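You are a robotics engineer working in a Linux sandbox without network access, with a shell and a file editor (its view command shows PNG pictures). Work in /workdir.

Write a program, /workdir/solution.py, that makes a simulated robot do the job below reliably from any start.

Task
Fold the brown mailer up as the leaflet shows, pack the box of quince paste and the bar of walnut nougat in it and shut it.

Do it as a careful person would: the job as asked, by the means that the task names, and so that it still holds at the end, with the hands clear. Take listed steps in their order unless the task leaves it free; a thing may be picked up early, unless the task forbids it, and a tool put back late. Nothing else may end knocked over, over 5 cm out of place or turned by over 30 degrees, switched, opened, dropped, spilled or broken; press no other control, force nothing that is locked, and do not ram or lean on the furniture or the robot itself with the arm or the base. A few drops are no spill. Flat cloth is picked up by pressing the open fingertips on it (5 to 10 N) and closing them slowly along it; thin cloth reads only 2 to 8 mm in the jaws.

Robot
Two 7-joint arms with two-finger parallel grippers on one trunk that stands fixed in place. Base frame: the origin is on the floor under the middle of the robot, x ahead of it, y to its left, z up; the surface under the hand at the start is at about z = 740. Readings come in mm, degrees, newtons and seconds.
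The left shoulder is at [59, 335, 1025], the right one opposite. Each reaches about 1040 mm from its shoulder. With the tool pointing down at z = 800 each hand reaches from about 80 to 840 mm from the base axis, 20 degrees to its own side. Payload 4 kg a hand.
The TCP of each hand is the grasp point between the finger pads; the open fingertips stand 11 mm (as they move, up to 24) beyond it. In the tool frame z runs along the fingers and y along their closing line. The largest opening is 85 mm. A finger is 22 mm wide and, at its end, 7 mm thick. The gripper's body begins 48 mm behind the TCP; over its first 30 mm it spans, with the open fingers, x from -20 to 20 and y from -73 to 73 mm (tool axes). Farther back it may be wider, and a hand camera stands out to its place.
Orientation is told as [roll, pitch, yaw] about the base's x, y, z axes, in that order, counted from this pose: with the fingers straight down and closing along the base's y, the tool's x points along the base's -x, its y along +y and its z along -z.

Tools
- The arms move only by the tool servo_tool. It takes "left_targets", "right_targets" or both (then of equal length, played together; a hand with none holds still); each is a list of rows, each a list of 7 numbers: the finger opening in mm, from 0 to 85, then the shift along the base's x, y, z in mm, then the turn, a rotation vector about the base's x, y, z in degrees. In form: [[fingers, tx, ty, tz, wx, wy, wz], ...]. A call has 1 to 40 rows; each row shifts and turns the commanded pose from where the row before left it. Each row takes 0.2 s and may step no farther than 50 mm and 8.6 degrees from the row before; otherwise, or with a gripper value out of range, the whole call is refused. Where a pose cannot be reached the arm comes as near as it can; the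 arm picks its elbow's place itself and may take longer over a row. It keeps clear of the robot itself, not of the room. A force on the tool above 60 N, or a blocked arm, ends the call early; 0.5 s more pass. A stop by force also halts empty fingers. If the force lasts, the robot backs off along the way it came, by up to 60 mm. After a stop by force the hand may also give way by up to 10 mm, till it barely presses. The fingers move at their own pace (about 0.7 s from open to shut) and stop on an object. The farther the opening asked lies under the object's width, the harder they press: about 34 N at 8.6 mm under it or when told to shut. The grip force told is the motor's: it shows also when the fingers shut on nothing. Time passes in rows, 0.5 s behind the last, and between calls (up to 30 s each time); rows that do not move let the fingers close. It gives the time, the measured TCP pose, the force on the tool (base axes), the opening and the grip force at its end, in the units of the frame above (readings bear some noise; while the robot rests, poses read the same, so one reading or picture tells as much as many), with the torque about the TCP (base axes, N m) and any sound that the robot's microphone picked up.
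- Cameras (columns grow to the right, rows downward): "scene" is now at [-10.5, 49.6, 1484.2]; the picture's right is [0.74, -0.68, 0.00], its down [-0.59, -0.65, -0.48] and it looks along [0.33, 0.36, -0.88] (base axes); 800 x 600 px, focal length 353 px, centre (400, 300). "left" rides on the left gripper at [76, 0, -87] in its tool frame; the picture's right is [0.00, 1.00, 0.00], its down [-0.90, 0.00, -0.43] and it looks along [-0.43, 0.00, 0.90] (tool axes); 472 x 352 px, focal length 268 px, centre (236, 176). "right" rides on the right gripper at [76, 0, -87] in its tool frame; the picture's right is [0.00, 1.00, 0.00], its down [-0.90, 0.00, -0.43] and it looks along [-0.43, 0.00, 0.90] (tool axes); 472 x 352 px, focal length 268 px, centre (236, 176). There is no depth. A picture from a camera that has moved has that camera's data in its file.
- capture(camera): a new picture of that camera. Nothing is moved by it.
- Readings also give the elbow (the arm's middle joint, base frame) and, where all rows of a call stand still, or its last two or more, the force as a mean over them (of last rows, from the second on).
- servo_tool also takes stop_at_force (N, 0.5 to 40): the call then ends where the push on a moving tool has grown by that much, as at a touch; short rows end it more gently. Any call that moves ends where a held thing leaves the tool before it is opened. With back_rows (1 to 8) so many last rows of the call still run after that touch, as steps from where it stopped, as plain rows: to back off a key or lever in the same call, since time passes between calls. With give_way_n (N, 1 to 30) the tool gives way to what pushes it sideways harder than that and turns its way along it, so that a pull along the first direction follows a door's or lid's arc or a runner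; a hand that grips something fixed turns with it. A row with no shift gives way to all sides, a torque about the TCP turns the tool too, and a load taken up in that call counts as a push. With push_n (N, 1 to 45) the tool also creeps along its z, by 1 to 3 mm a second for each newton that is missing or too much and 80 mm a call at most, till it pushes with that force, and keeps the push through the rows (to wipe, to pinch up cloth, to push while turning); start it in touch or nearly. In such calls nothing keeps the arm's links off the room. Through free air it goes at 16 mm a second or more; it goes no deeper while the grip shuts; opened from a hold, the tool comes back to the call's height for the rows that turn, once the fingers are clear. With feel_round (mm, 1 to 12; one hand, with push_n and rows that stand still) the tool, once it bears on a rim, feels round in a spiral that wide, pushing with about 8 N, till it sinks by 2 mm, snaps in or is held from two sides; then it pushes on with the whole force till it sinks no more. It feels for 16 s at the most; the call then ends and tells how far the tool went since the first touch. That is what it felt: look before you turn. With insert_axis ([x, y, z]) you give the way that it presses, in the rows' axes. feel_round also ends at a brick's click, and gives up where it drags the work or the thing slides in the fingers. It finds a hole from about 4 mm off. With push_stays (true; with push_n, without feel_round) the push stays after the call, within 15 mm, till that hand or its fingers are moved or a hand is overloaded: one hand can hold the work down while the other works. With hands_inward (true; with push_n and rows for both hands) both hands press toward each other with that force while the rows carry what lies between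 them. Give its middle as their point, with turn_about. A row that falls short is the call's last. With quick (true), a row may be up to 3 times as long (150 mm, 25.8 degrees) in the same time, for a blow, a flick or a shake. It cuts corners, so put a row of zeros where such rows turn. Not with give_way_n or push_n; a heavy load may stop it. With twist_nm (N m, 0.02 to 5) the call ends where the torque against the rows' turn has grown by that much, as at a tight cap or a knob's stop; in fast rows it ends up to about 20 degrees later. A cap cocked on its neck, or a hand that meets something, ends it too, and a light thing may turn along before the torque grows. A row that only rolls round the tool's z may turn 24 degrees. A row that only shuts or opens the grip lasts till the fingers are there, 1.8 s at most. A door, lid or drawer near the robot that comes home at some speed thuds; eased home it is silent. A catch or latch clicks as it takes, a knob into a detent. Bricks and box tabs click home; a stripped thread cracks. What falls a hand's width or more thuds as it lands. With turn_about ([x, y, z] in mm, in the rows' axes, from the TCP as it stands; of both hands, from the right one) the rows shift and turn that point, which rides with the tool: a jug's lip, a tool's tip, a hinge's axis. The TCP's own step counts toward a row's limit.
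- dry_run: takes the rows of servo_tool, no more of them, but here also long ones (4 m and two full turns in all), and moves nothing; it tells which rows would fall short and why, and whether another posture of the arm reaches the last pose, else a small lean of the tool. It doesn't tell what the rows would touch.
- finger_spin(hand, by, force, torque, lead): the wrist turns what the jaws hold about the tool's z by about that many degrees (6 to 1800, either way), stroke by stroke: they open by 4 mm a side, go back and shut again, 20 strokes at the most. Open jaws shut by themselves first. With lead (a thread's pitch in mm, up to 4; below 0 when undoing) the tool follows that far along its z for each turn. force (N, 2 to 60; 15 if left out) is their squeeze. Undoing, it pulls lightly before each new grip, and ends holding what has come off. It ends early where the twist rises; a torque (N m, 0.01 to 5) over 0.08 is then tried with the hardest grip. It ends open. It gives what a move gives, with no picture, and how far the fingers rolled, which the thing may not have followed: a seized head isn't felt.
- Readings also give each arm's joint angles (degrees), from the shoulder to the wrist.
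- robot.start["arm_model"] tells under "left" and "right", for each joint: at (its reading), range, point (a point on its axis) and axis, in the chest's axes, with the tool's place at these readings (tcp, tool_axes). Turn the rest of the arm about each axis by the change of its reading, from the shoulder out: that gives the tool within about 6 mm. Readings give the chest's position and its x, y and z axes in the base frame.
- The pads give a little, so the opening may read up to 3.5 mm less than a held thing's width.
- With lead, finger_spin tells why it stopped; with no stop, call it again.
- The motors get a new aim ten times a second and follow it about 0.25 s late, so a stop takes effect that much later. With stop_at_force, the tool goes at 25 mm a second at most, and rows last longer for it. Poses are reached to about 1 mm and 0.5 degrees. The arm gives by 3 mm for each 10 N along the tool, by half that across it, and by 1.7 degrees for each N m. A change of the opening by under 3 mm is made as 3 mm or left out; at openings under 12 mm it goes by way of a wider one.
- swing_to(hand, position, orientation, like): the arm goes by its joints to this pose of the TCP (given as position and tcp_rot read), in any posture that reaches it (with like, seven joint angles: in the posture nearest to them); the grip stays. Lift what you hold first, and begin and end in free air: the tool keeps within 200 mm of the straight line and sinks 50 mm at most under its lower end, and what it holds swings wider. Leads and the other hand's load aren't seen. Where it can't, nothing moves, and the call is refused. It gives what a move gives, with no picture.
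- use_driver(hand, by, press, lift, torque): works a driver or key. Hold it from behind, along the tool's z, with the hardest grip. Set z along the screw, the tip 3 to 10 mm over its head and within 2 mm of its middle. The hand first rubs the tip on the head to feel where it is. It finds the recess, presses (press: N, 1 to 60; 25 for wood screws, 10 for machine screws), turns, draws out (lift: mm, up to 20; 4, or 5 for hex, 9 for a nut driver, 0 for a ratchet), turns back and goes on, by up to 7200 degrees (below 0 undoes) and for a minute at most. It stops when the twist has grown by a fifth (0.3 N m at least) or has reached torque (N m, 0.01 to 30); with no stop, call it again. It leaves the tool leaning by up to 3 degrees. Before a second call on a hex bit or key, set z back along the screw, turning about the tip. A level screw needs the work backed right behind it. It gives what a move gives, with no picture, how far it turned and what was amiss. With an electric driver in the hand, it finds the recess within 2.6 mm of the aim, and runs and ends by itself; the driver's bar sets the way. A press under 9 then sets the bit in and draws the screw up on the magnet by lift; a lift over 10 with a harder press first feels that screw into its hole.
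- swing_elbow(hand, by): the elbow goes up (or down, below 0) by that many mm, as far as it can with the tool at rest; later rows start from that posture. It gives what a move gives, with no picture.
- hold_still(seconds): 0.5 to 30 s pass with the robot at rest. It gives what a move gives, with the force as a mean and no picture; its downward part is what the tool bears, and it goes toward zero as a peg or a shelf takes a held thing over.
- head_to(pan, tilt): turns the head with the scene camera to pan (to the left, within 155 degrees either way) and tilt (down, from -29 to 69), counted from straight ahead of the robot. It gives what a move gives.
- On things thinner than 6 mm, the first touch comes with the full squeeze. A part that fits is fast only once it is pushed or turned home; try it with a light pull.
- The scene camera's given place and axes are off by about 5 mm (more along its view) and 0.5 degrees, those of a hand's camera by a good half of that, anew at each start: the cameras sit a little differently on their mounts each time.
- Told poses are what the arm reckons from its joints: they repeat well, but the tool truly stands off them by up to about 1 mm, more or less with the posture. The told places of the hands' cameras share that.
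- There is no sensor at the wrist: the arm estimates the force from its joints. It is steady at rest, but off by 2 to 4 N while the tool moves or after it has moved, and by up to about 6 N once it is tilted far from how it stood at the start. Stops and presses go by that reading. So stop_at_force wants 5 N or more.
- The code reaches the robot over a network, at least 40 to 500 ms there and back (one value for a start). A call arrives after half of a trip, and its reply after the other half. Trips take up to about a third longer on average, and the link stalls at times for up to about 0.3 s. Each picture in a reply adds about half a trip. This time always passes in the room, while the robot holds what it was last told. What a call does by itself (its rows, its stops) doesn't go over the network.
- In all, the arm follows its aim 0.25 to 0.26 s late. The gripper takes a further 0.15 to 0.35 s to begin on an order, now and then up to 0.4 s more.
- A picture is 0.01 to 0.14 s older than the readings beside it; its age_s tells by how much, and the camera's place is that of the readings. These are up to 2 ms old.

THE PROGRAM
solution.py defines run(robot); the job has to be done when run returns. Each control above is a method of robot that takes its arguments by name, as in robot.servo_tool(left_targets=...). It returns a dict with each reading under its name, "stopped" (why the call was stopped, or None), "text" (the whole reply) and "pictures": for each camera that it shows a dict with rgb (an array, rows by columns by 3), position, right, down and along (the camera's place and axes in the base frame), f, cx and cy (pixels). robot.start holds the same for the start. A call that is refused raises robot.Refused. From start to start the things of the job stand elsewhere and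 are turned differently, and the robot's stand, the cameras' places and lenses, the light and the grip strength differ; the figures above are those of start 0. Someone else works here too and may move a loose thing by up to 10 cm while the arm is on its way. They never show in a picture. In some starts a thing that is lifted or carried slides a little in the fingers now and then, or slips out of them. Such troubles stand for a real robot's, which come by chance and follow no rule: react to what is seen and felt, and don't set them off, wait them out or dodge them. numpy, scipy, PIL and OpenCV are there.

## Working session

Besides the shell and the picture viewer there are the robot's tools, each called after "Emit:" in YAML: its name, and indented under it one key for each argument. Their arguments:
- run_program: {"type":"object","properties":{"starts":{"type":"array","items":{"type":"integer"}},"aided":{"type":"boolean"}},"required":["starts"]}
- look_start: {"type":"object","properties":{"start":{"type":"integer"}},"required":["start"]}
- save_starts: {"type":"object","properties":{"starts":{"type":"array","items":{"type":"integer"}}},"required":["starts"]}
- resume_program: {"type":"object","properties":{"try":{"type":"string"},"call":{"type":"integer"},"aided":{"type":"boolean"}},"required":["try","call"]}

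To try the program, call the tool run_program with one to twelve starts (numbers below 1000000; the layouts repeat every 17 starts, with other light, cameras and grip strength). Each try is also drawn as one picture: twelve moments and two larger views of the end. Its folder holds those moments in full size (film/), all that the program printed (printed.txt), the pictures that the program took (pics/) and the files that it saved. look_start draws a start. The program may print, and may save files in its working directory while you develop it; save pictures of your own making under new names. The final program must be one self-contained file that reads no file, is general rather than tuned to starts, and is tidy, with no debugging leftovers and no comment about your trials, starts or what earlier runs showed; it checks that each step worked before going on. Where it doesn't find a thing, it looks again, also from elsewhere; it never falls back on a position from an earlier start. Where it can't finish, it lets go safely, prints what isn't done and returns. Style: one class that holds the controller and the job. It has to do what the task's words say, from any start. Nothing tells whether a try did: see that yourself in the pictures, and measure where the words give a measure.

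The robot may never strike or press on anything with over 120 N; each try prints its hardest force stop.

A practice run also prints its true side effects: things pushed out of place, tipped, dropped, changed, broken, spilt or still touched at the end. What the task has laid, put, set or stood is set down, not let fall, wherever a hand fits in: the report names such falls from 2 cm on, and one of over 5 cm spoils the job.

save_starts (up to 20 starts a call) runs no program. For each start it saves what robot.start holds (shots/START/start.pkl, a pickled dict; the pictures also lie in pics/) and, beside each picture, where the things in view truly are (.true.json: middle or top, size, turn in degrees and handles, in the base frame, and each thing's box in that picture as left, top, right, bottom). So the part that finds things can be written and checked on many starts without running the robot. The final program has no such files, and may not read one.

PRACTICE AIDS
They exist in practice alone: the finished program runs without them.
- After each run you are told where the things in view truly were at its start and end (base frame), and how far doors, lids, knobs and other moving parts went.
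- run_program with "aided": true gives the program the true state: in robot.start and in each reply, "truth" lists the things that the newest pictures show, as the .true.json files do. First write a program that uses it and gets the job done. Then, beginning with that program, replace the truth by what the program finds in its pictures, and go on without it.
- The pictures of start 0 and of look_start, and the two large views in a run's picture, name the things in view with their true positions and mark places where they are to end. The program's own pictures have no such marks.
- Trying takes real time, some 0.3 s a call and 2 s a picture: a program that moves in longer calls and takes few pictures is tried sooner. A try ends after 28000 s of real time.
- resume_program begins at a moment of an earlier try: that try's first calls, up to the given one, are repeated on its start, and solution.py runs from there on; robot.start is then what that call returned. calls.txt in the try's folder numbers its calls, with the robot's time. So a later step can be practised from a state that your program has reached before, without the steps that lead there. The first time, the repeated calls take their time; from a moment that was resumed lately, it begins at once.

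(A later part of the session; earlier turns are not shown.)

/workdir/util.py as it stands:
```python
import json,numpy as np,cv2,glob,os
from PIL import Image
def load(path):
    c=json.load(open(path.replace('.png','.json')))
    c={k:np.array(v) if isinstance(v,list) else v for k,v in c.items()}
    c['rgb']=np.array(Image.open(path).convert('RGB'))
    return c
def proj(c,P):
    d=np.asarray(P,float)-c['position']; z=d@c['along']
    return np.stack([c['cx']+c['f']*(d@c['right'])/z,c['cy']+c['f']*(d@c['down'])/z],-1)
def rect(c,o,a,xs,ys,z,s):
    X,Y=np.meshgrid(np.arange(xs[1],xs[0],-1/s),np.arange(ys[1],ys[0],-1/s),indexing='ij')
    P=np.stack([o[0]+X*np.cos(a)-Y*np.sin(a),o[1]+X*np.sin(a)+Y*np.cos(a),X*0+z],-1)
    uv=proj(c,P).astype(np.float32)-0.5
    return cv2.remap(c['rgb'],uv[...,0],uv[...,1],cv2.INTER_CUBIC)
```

View /workdir/pics/a.png

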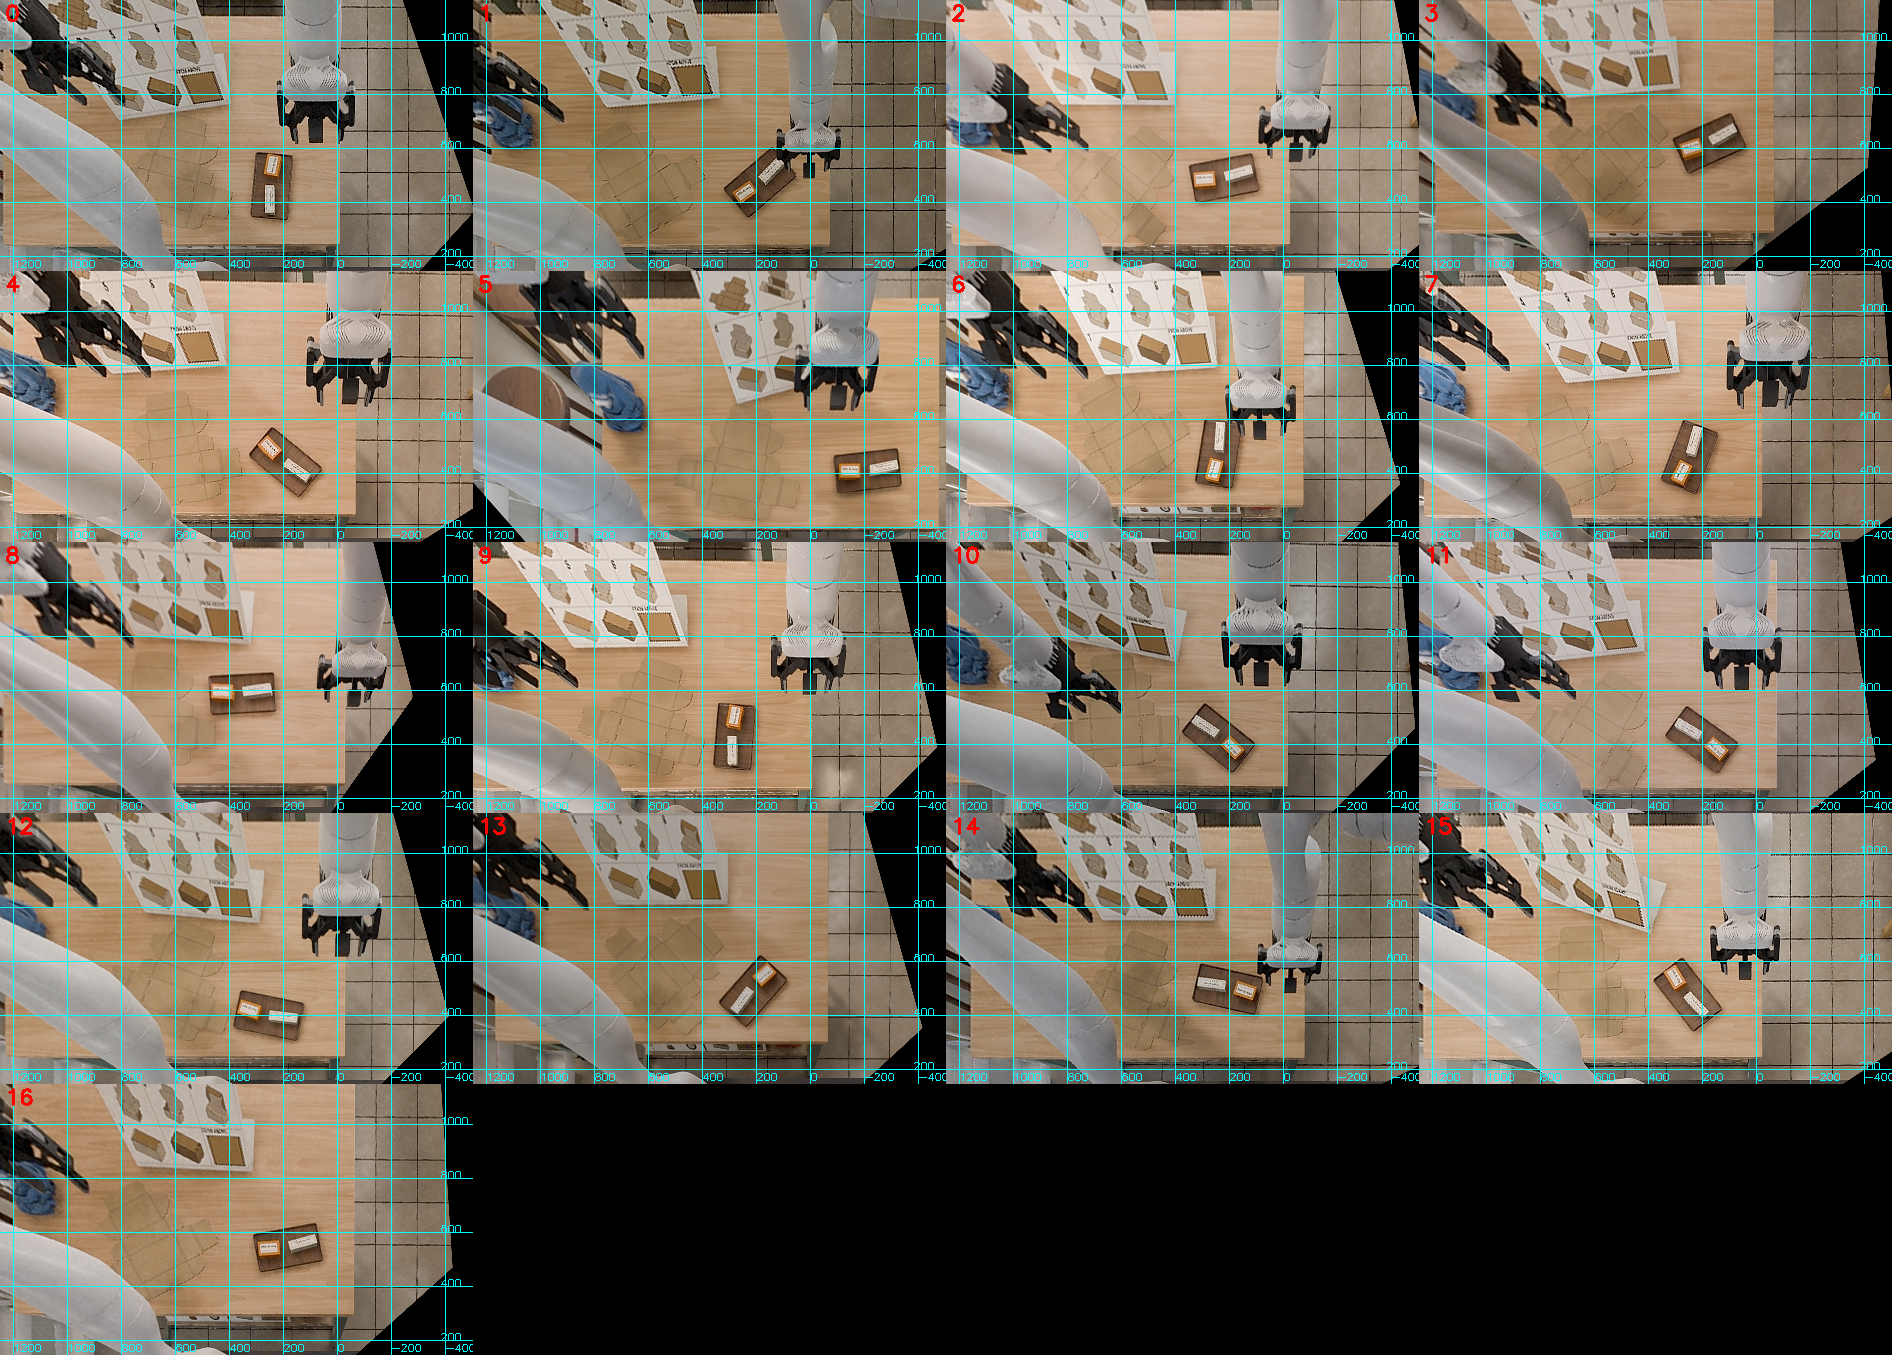

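```bash
cd /workdir && cat > v1.py <<'EOF'
from util import *
import sys
fs=['shots/0/pics/000_scene.png','shots/9/pics/000_scene.png','shots/13/pics/000_scene.png','shots/8/pics/000_scene.png','shots/0/pics/000_left.png','shots/9/pics/000_left.png','runs/072_start0/pics/340_scene.png','runs/072_start0/pics/363_left.png']
out=[]
for f in fs:
    im=load(f)['rgb']
    if im.shape[0]>400: im=im[60:412,200:672]
    g=np.log(cv2.GaussianBlur(im.astype(np.float32),(0,0),1.2)+2)
    a=g[...,0]-g[...,1]; b=g[...,1]-g[...,2]
    ft=b-1.3*a
    ok=(a>.12)&(b>.15)
    ft-=np.median(ft[ok])
    v=np.clip(100+ft*600,0,255).astype(np.uint8)
    out.append(np.vstack([im,cv2.cvtColor(v,cv2.COLOR_GRAY2RGB)]))
Image.fromarray(np.vstack([np.hstack(out[:4]),np.hstack(out[4:])])).save('pics/a.png')
EOF
python v1.py
```

```text
(no output)
```

View /workdir/pics/a.png

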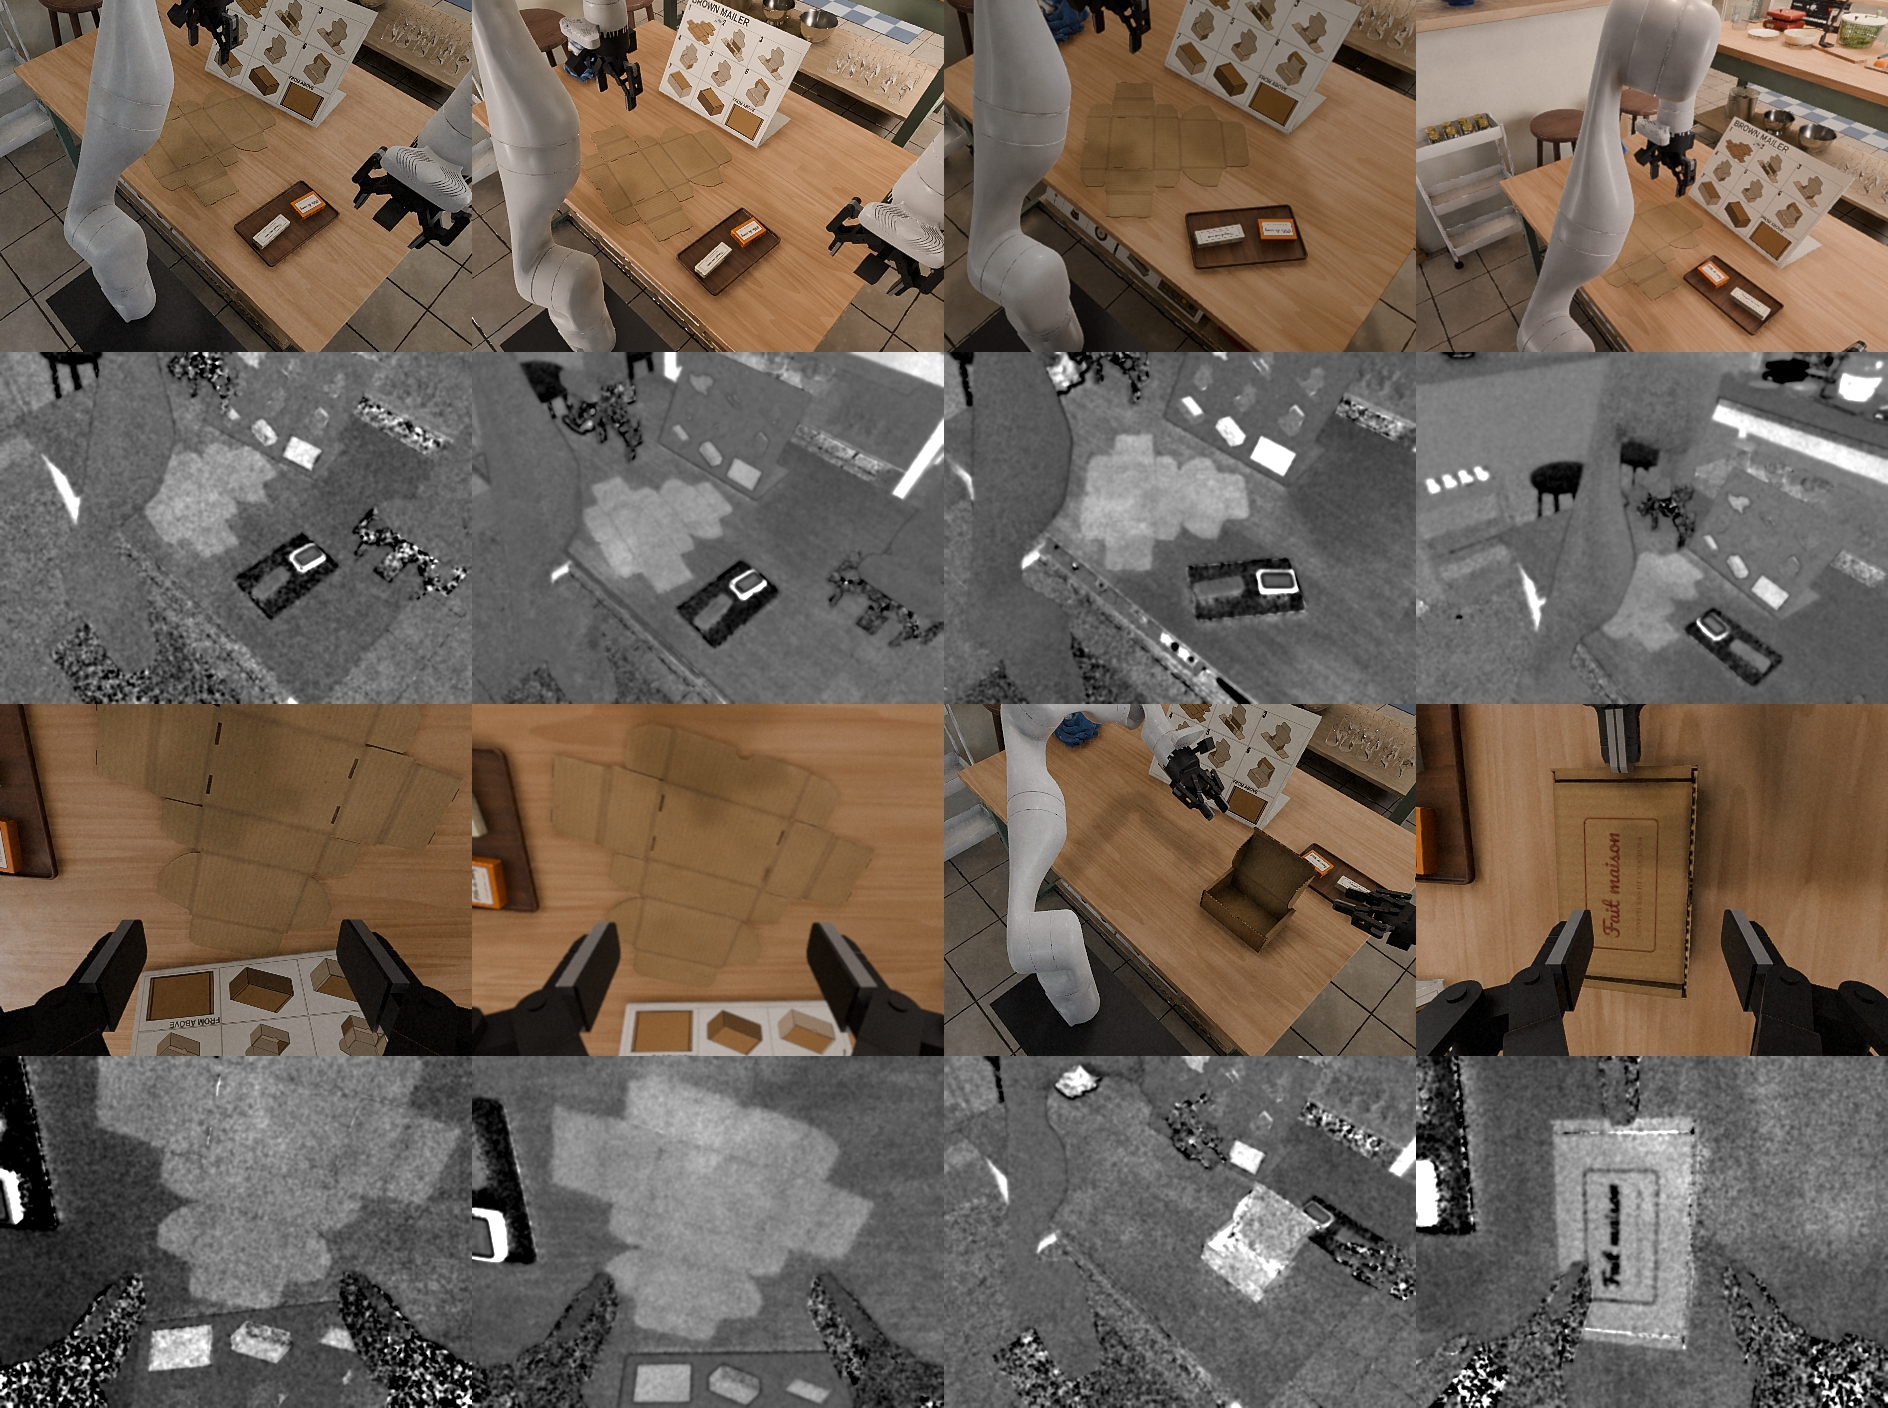

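```bash
cd /workdir && cat > v2.py <<'EOF'
from util import *
def truth(s):
    T={}
    for c in ['scene','left','right']:
        for t in json.load(open(f'shots/{s}/pics/000_{c}.true.json'))['things']: T[t['name']]=t
    return T
def mpose(T):
    m=T['brown mailer']; c=np.array(m['centre'][:2]); a=np.radians(m['yaw']+90)
    for n in ('brown mailer tuck flap','brown mailer lid'):
        if n in T:
            d=np.array(T[n]['centre'][:2])-c; a=np.arctan2(d[1],d[0]); break
    return c,a
def feat(im,s=1.2):
    g=np.log(cv2.GaussianBlur(im.astype(np.float32),(0,0),s)+2)
    return np.dstack([g[...,0]-g[...,1],g[...,1]-g[...,2],g[...,1]])
if __name__=='__main__':
  acc=[]
  for s in range(17):
    T=truth(s); o,a=mpose(T)
    for cam in('scene','left'):
        c=load(f'shots/{s}/pics/000_{cam}.png'); F=feat(c['rgb'])
        def samp(P):
            uv=proj(c,P).astype(int); ok=(uv>=0).all(1)&(uv[:,0]<F.shape[1])&(uv[:,1]<F.shape[0])
            return np.median(F[uv[ok,1],uv[ok,0]],0) if ok.any() else np.full(3,np.nan)
        def box(o,a,xs,ys,z):
            X,Y=[v.ravel() for v in np.meshgrid(np.linspace(*xs,12),np.linspace(*ys,12))]
            return np.stack([o[0]+X*np.cos(a)-Y*np.sin(a),o[1]+X*np.sin(a)+Y*np.cos(a),X*0+z],-1)
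        card=samp(box(o,a,(-50,200),(-70,70),743)); tab=samp(np.vstack([box(o,a,(80,110),(-220,-160),740),box(o,a,(240,290),(-150,-100),740)]))
        q=T['box of quince paste']; n=T['bar of walnut nougat']; d=np.array(q['centre'][:2])-n['centre'][:2]; ta=np.arctan2(d[1],d[0]); to=(np.array(q['centre'][:2])+n['centre'][:2])/2
        tray=samp(box(to,ta,(-100,100),(42,58),744)); ng=samp(box(n['centre'],np.radians(n['yaw']),(-40,40),(-10,10),762))
        qq=samp(box(q['centre'],np.radians(q['yaw']),(-30,30),(-23,-20),762))
        f=lambda v:' '.join(f'{x:5.2f}' for x in v)
        if cam=='scene' or s%3==0: print(s,cam[0],'tab',f(tab),'card',f(card-tab),'tray',f(tray-tab),'noug',f(ng-tab),'q',f(qq-tab))
        if cam=='left':
            c['rgb']=np.dstack([F[...,1]-1.3*F[...,0]-(tab[1]-1.3*tab[0]),F[...,2]-tab[2],(F[...,0]>tab[0]-.12)&(F[...,2]>tab[2]-.6)&(F[...,1]>tab[1]-.12)]).astype(np.float32)
            acc.append(rect(c,o,a,(-150,320),(-260,260),742,2.5))
  np.save('pics/acc.npy',np.array(acc))
  print(truth(0)['box of quince paste'],truth(1)['walnut sweets tray'],{str(truth(s)[k]['size']) for s in range(17) for k in('box of quince paste','bar of walnut nougat','brown mailer')})
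EOF
python v2.py
```

```text
0 s tab  0.26  0.33  4.74 card -0.01  0.08 -0.15 tray  0.17  0.10 -0.91 noug -0.19 -0.25  0.30 q -0.08 -0.16  0.26
0 l tab  0.28  0.32  4.66 card  0.00  0.12 -0.20 tray  0.13  0.04 -0.91 noug   nan   nan   nan q  0.18  0.15 -0.10
1 s tab  0.33  0.51  4.49 card -0.05  0.02 -0.05 tray  0.11  0.03 -0.89 noug -0.24 -0.38  0.43 q  0.08  0.09  0.10
2 s tab  0.28  0.29  4.89 card -0.03  0.02  0.01 tray  0.12  0.04 -0.73 noug -0.19 -0.21  0.32 q  0.14  0.13 -0.05
3 s tab  0.35  0.44  4.54 card -0.04  0.05 -0.08 tray  0.07 -0.04 -0.80 noug -0.25 -0.33  0.47 q  0.21  0.45 -0.12
3 l tab  0.30  0.39  4.63 card -0.04  0.05 -0.06 tray  0.13  0.02 -1.13 noug   nan   nan   nan q  0.39  1.55 -0.54
4 s tab  0.32  0.33  4.89 card -0.01  0.08 -0.07 tray  0.14  0.11 -0.69 noug -0.17 -0.21  0.28 q  0.25  0.42 -0.18
5 s tab  0.32  0.42  4.73 card -0.04  0.03 -0.07 tray  0.17  0.14 -0.93 noug -0.23 -0.31  0.44 q  0.10  0.12  0.01
6 s tab  0.29  0.34  4.94 card -0.02  0.06 -0.09 tray  0.12  0.02 -0.93 noug -0.20 -0.24  0.27 q -0.14 -0.21  0.27
6 l tab  0.31  0.42  4.60 card -0.05  0.02 -0.04 tray  0.10 -0.02 -0.96 noug -0.25 -0.34  0.43 q  0.30  0.92 -0.70
7 s tab  0.30  0.32  4.88 card -0.04  0.01 -0.01 tray  0.17  0.11 -0.98 noug -0.19 -0.23  0.32 q  0.23  0.53 -0.22
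8 s tab  0.35  0.38  4.73 card -0.07 -0.04  0.08 tray  0.11  0.02 -0.73 noug -0.23 -0.28  0.42 q  0.49  1.04 -1.22
9 s tab  0.31  0.37  4.86 card -0.01  0.08 -0.12 tray  0.16  0.10 -0.95 noug -0.19 -0.24  0.21 q -0.11 -0.20  0.26
9 l tab  0.30  0.35  4.71 card -0.01  0.09 -0.08 tray  0.14  0.06 -0.87 noug   nan   nan   nan q  0.33  1.27 -0.22
10 s tab  0.30  0.37  4.56 card -0.04  0.03 -0.05 tray  0.06 -0.06 -0.74 noug -0.23 -0.28  0.46 q  0.23  0.47 -0.53
11 s tab  0.27  0.24  4.82 card -0.03  0.03 -0.04 tray  0.15  0.06 -0.87 noug -0.19 -0.19  0.29 q  0.28  0.46 -0.65
12 s tab  0.29  0.37  4.82 card -0.01  0.07 -0.14 tray  0.13  0.04 -0.81 noug -0.21 -0.27  0.36 q  0.37  1.02 -0.65
12 l tab  0.33  0.36  4.70 card -0.00  0.11 -0.19 tray  0.13  0.02 -0.83 noug -0.20 -0.25  0.46 q  0.25  0.54 -0.12
13 s tab  0.29  0.36  4.65 card  0.01  0.13 -0.22 tray  0.16  0.11 -0.91 noug -0.23 -0.29  0.37 q  0.18  0.26 -0.15
14 s tab  0.31  0.43  4.55 card -0.04  0.05 -0.17 tray  0.09 -0.04 -0.79 noug -0.25 -0.35  0.47 q  0.18  0.33 -0.21
15 s tab  0.27  0.32  4.90 card -0.02  0.07 -0.07 tray  0.11  0.05 -0.68 noug -0.18 -0.22  0.30 q  0.16  0.22 -0.11
15 l tab  0.25  0.31  4.94 card -0.02  0.06 -0.10 tray  0.10 -0.00 -0.76 noug   nan   nan   nan q  0.39  0.97 -0.61
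16 s tab  0.35  0.43  4.64 card -0.04  0.02 -0.02 tray  0.13  0.03 -0.79 noug -0.25 -0.34  0.46 q  0.21  0.44 -0.17
{'name': 'box of quince paste', 'centre': [530.0, 228.0, 753.0], 'size': [75.0, 50.0, 19.0], 'yaw': 169.0, 'tilt': 0, 'foot_top_z': [744.0, 763.0], 'box': [317, 178, 364, 223]} {'name': 'walnut sweets tray', 'centre': [476.0, 187.0, 746.0], 'size': [140.0, 240.0, 12.0], 'yaw': -139.0, 'tilt': 0, 'foot_top_z': [740.0, 752.0], 'box': [260, 95, 468, 267]} {'[75.0, 50.0, 19.0]', '[100.0, 32.0, 18.0]', '[186.0, 113.0, 3.0]'}
```

```bash
cd /workdir && cat > v3.py <<'EOF'
from v2 import *
out=[]
for s in (0,12):
    T=truth(s); o,a=mpose(T); c=load(f'shots/{s}/pics/000_left.png')
    im=rect(c,o,a,(-140,310),(-250,250),743,2).astype(np.float32)
    F=feat(im,2); f=F[...,1]-2*F[...,0]; f-=np.median(f)
    v=np.clip(128+f*700+ (F[...,2]-cv2.GaussianBlur(F[...,2],(0,0),6))*500,0,255).astype(np.uint8); v=cv2.cvtColor(v,cv2.COLOR_GRAY2RGB)
    for x in range(-100,301,50):
        for y in range(-200,201,50): cv2.circle(v,((250-y)*2,(310-x)*2),2,(255,0,0),-1)
    out.append(v)
Image.fromarray(np.hstack(out)).save('pics/a.png')
EOF
python v3.py
```

```text
(no output)
```

View /workdir/pics/a.png

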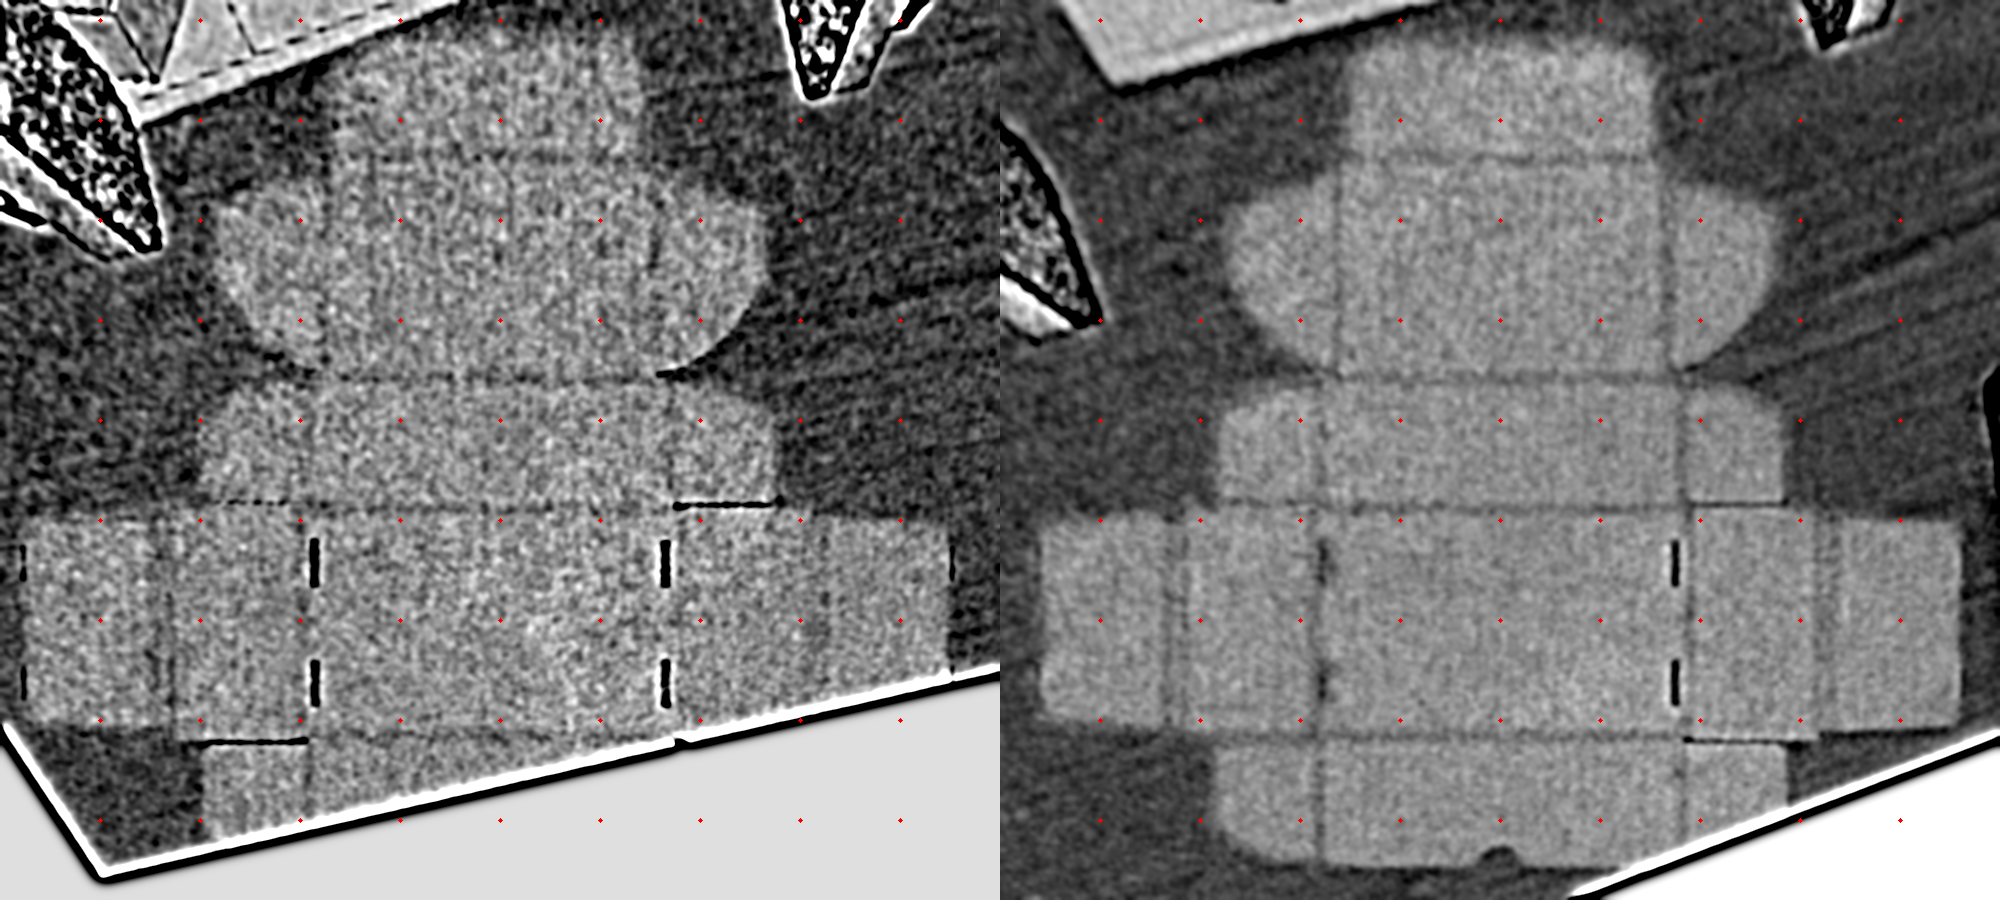

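```bash
cd /workdir && ls && cat lib.py
```

```text
ex
film.py
geo.py
last
lib.py
maps.py
mk
mont.py
pics
runs
shots
solution.py
start0
steps.py
util.py
v1.py
v2.py
v3.py
import numpy as np, pickle
from scipy.spatial.transform import Rotation as Rot
DOWN=np.diag([-1.,1,-1]); TABLE=740.
L,R='left','right'
def V(*a): return np.array(a,float)
def rz(a): return Rot.from_euler('z',a,degrees=True).as_matrix()
def cs(a): return V(np.cos(np.radians(a)),np.sin(np.radians(a)))
def ext(g): return np.sqrt(57**2-(g/2-5.5)**2)-32.6
def pose(p,yaw=0,lean=(0,0),gap=0,off=(0,0),grip=None):
    return V(*p,yaw,*lean,gap,*off,gap if grip is None else grip)
def tcp(q):
    M=Rot.from_rotvec([-q[5],q[4],0],degrees=True).as_matrix()@rz(q[3])@DOWN
    return q[:3]-M@V(q[7],q[8],ext(q[6])),M
def up(q,dz): return q+np.eye(10)[2]*dz
SHORT={'back wall':'B','front wall':'F','right back ear':'rbe','left back ear':'lbe','right front ear':'rfe','left front ear':'lfe','right outer wall':'rO','left outer wall':'lO','right wall top':'rT','left wall top':'lT','right inner wall':'rI','left inner wall':'lI','lid':'L','right lid wing':'rW','left lid wing':'lW','tuck flap':'T'}
MODEL={'left': {'at': [-5.56, 28.61, 38.08, 77.66, -17.41, 79.49, -136.54], 'range': [[-175.0, 175.0], [-126.0, 126.0], [-175.0, 175.0], [2.0, 145.0], [-175.0, 175.0], [-117.0, 117.0], [-175.0, 175.0]], 'point': [[60.0, 330.0, -128.4], [59.5, 335.4, 0.0], [159.1, 351.4, 184.7], [263.3, 356.5, 367.5], [416.4, 492.5, 328.0], [492.3, 563.9, 308.8], [492.5, 564.1, 141.4]], 'axis': [[0.0, 0.0, -1.0], [-0.0968, 0.9953, 0.0], [0.4766, 0.0464, 0.8779], [-0.615, 0.7311, 0.2953], [0.7155, 0.6749, -0.1807], [-0.686, 0.7276, 0.001], [0.0005, 0.0019, -1.0]], 'slides': [False, False, False, False, False, False, False], 'tcp': [492.6, 564.4, -0.7],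 'tool_axes': [[-1.0, 0.0025, -0.0005], [0.0025, 1.0, 0.0019], [0.0005, 0.0019, -1.0]]}, 'right': {'at': [52.34, 25.75, 2.61, 70.68, -1.23, 83.57, 130.13], 'range': [[-175.0, 175.0], [-126.0, 126.0], [-175.0, 175.0], [2.0, 145.0], [-175.0, 175.0], [-117.0, 117.0], [-175.0, 175.0]], 'point': [[60.0, -330.0, -128.4], [64.3, -333.3, 0.0], [125.2, -264.8, 189.5], [176.1, -188.4, 378.8], [304.8, -25.9, 355.5], [372.5, 54.6, 343.6], [372.2, 55.0, 176.2]], 'axis': [[0.0, 0.0, 1.0], [-0.7916, 0.611, 0.0], [-0.2655, -0.3439, -0.9007], [-0.7657, 0.6429, -0.0198], [-0.6407, -0.7596, 0.1116], [-0.7643, 0.6449, 0.0016], [0.0009, -0.0013, 1.0]], 'slides': [False, False, False, False, False, False, False], 'tcp': [372.1, 55.2, 34.1], 'tool_axes': [[-1.0, 0.0005, 0.0009], [0.0005, 1.0, 0.0013], [-0.0009, 0.0013, -1.0]]}}
class Abort(Exception): pass
class C:
    strict=True; mute=(); feet=True; heard=''
    def __init__(s,robot):
        s.r=robot; s.last=robot.start; s.T={}; s.n=0; s.seen=[]; s.o=V(0,0,TABLE); s.a=0
        s.q={}
        for h in(L,R):
            g=s.last[h+'_finger_gap']; g=0 if g<1.5 else min(85,g)
            e=V(*s.last[h+'_position'])-s.last[h+'_elbow']; j=s.last[h+'_joint angles'][6]
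            s.q[h]=pose((0,0,0),np.degrees(np.arctan2(e[1],e[0]))-180+(-j if h==L else j),gap=g); s.sync(h)
        s.take(robot.start)
    def take(s,r):
        if 'left_position' in r: s.last=r
        s.seen=[]
        for t in r.get('truth',[]) or []: s.T[t['name']]=t; s.seen.append(t['name'])
        s.n+=1; s.heard+=' '.join(l for l in r['text'].split('\n') if l.startswith('heard'))
        return r
    def measured(s,h):
        q=s.q[h].copy(); M=Rot.from_euler('xyz',s.last[h+'_tcp_rot'],degrees=True).as_matrix()
        z=M[:,2]; q[4:6]=z[:2]/max(np.hypot(*z[:2]),1e-9)*np.degrees(np.arccos(np.clip(z[2],-1,1)))
        T=Rot.from_rotvec([q[5],-q[4],0],degrees=True).as_matrix()@M
        q[3]+=(np.degrees(np.arctan2(T[1,0],T[0,0]))-q[3]+180)%360-180
        q[:3]=s.last[h+'_position']+M@DOWN@V(q[7],q[8],ext(q[6]))
        return q
    def sync(s,h): s.q[h]=s.measured(h)
    def mailer(s):
        m=s.T['brown mailer']; s.o=V(*m['centre'][:2],TABLE); s.a=(m['yaw']+90+180)%360-180
    def at(s,p,yaw=0,lean=(0,0),gap=0,off=(0,0),grip=None):
        M=rz(s.a); return pose(s.o+M@V(*p),yaw+s.a,M[:2,:2]@V(*lean),gap,off,grip)
    def tilted(s,p,yaw,tilt,side,gap=0,off=(0,0),grip=None):
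        """hand leant by side toward +Y, then tilted toward -X"""
        M=Rot.from_euler('xy',[-side,-tilt],degrees=True).as_matrix(); z=M[:,2]
        lean=z[:2]/max(np.hypot(*z[:2]),1e-9)*np.degrees(np.arccos(np.clip(z[2],-1,1)))
        T=Rot.from_rotvec([lean[1],-lean[0],0],degrees=True).as_matrix()@M
        return s.at(p,yaw+np.degrees(np.arctan2(T[1,0],T[0,0])),lean,gap,off,grip)
    def plan(s,ways,mm,deg,jaw):
        rows={h:[] for h in ways}; cur={h:s.q[h] for h in ways}
        for i in range(max(len(w) for w in ways.values())):
            to={h:w[min(i,len(w)-1)] for h,w in ways.items()}; n=1
            for h in ways:
                P=[tcp(cur[h]+(to[h]-cur[h])*t) for t in np.linspace(0,1,5)]
                for (p0,M0),(p1,M1) in zip(P,P[1:]):
                    n=max(n,4*np.linalg.norm(p1-p0)/mm,4*np.degrees(Rot.from_matrix(M1@M0.T).magnitude())/deg)
                if jaw: n=max(n,abs(to[h][9]-cur[h][9])/jaw)
            n=int(np.ceil(n-1e-6))
            for h in ways:
                Q=[cur[h]+(to[h]-cur[h])*k/n for k in range(n+1)]
                for q0,q1 in zip(Q,Q[1:]):
                    (p0,M0),(p1,M1)=tcp(q0),tcp(q1)
                    rows[h].append([float(x) for x in (np.clip(q1[9] if jaw else to[h][9],0,85),*(p1-p0),*Rot.from_matrix(M1@M0.T).as_rotvec(degrees=True))])
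            cur=to
        return rows,cur
    def go(s,mm=42,deg=8,jaw=0,again=2,**kw):
        ways={h:kw.pop(h) for h in(L,R) if h in kw}
        ways={h:(w if isinstance(w,list) else [w]) for h,w in ways.items()}
        rows,end=s.plan(ways,mm,deg,jaw)
        for i in range(0,len(next(iter(rows.values()))),40):
            r=s.take(s.r.servo_tool(**{h+'_targets':v[i:i+40] for h,v in rows.items()},**kw))
            if r['stopped'] or 'out of reach' in r['text']: break
        s.q.update(end)
        for h in(L,R):
            if r['stopped'] or (h in ways and 'push_n' in kw) or h+' hand out of reach' in r['text']: s.sync(h)
        if r['stopped'] and 'left the tool' in r['stopped'] and again:
            print('(left the tool)'); return s.go(mm,deg,jaw,again-1,**ways,**kw)
        if 'out of reach' in r['text'] or (r['stopped'] and 'stop_at_force' not in kw): print('!!',r['stopped'],[l[60:250] for l in r['text'].split('\n') if 'reach' in l])
        if 'out of reach' in r['text'] and s.strict: s.show('abort','lrj'); raise Abort()
        return r
    def mv(s,h,w,**kw): return s.go(**{h:w},**kw)
    def touch(s,h,q,above=8,below=8,f=5):
        s.mv(h,up(q,above),mm=25); r=s.mv(h,up(q,-below),mm=2,stop_at_force=f)
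        return s.q[h][2]-q[2]
    def pin(s,h,q,f=30):
        s.mv(h,[up(q,90),up(q,15)]); s.mv(h,up(q,2),mm=7)
        s.mv(h,[s.q[h]]*5,push_n=f,push_stays=True)
    def unpin(s,h,dz=110):
        s.mv(h,up(s.q[h],dz)); s.sync(h)
    def fk(s,h,j):
        m=MODEL[h]; M=np.eye(3); t=np.zeros(3); pts=[]
        for a0,a,p,ax in zip(m['at'],j,np.array(m['point']),np.array(m['axis'])):
            pts.append(M@p+t); Q=Rot.from_rotvec(ax*(a-a0),degrees=True).as_matrix()
            t=t+M@(p-Q@p); M=M@Q
        B=np.array(s.last['chest axes']).T; o=V(*s.last['chest position'])
        return np.array(pts+[M@m['tcp']+t])@B.T+o,B@M@np.array(m['tool_axes']).T
    def swivel(s,h,j=None):
        P,_=s.fk(h,s.last[h+'_joint angles'] if j is None else j)
        w=P[5]-P[1]; out=np.cross((0,0,1),w); out/=np.linalg.norm(out); top=np.cross(w,out)/np.linalg.norm(w)
        e=P[3]-P[1]; return np.degrees(np.arctan2(e@out,e@top))*(1 if h==L else -1)
    def posture(s,h,q,sw):
        from scipy.optimize import least_squares
        p,M=tcp(q); j0=V(*s.last[h+'_joint angles'])
        def f(j):
            P,N=s.fk(h,j); return np.r_[P[7]-p,5*Rot.from_matrix(N@M.T).as_rotvec(degrees=True),(s.swivel(h,j)-sw)*.5,(j-j0)*.003]
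        rg=np.array(MODEL[h]['range']).T
        return least_squares(f,np.clip(j0,rg[0]+4,rg[1]-4),bounds=(rg[0]+3,rg[1]-3)).x
    def swing(s,h,q,sw):
        j=s.posture(h,q,sw); p,M=tcp(q)
        r=s.take(s.r.swing_to(hand=h,position=p.tolist(),orientation=Rot.from_matrix(M@DOWN).as_euler('xyz',degrees=True).tolist(),like=j.tolist()))
        s.q[h]=q.copy(); return r
    def elbow(s,h,sw,tol=10):
        now=s.swivel(h)
        if abs(now-sw)<tol: return
        if now<8: return s.swing(h,s.q[h],sw)
        dz=s.fk(h,s.posture(h,s.q[h],sw))[0][3][2]-s.last[h+'_elbow'][2]
        s.take(s.r.swing_elbow(hand=h,by=float(dz)))
    def ang(s):
        return ' '.join(f"{SHORT[n[13:]]}={s.T[n]['now']:.0f}" for n in sorted(s.seen) if n[13:] in SHORT and abs(s.T[n]['now'])>2.4 and SHORT[n[13:]] not in s.mute)
    def show(s,tag,hands='lr'):
        r=s.last; t=f"[{s.n-1}] {tag}"; M=rz(s.a)
        f=lambda v:'('+','.join(f'{x:.1f}' for x in v)+')'
        for h in(L,R):
            if h[0] in hands:
                q=s.measured(h); t+=f" | {h[0]}{f(M.T@(q[:3]-s.o))} F{f(M.T@r[h+'_force'])} g{r[h+'_finger_gap']}/{r[h+'_gripper_force']}"
        m=s.T['brown mailer']
        t+=f" | m{np.round(M.T@(np.array(m['centre'])-s.o)).astype(int).tolist()} y{(m['yaw']+90-s.a+180)%360-180:.0f} t{m['tilt']:.0f} {s.ang()}"
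        for w in('right','left')*s.feet:
            k=[f'brown mailer {w} {p}' for p in('outer wall','wall top','inner wall')]
            if all(n in s.seen for n in k) and s.T[k[2]]['now']>60 and s.T[k[0]]['now']>80:
                t+=' foot'+f(chain((65.1,6.9,66.2),[s.T[n]['now'] for n in k])*(-1,1)+(0,1.5))
        if 'j' in hands: t+=' J'+''.join(str(np.round(r[h+'_joint angles']).astype(int).tolist())+f'sw{s.swivel(h):.0f}' for h in(L,R) if h[0] in hands)
        if r['stopped']: t+=' STOP'
        for l in r['text'].split('\n'):
            if 'sound' in l or 'click' in l: t+=' !! '+l[:120]
        print(t)
    def cap(s,c='scene'): return s.take(s.r.capture(camera=c))
    def wait(s,t): return s.take(s.r.hold_still(seconds=t))
def chain(lengths,angles):
    return sum(l*cs(a) for l,a in zip(lengths,np.cumsum(angles)))
def edge(c,h,hinge,d,yaw,sx):
    """pose maker for a closed hand whose side face pushes toward the hinge"""
    u=cs(d)
    def P(x,z,lean=0,side=0):
        return c.at((*(V(*hinge)+u*x),z),yaw,u*lean+cs(d+90)*side,0,(sx*11,0))
    return P
def seat(c,h,P,r,d,push=11):
    u=cs(d+c.a)
    c.mv(h,[P(r+8,100),P(r+8,10)])
    c.mv(h,P(r+8,-2.5),mm=4); z0=c.measured(h)[2]-TABLE
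    x=r-push
    for k in range(3):
        c.mv(h,P(x,z0-2),mm=3); lag=(c.measured(h)-c.q[h])[:2]@u
        if lag>push-2.5: break
        x-=push-lag
    c.show(f'seat z0={z0:.1f} edge={x+lag:.1f} lag={lag:.1f}',h[0])
    return z0,x+lag
def run(robot):
    try: job(robot)
    except Abort: pass
```

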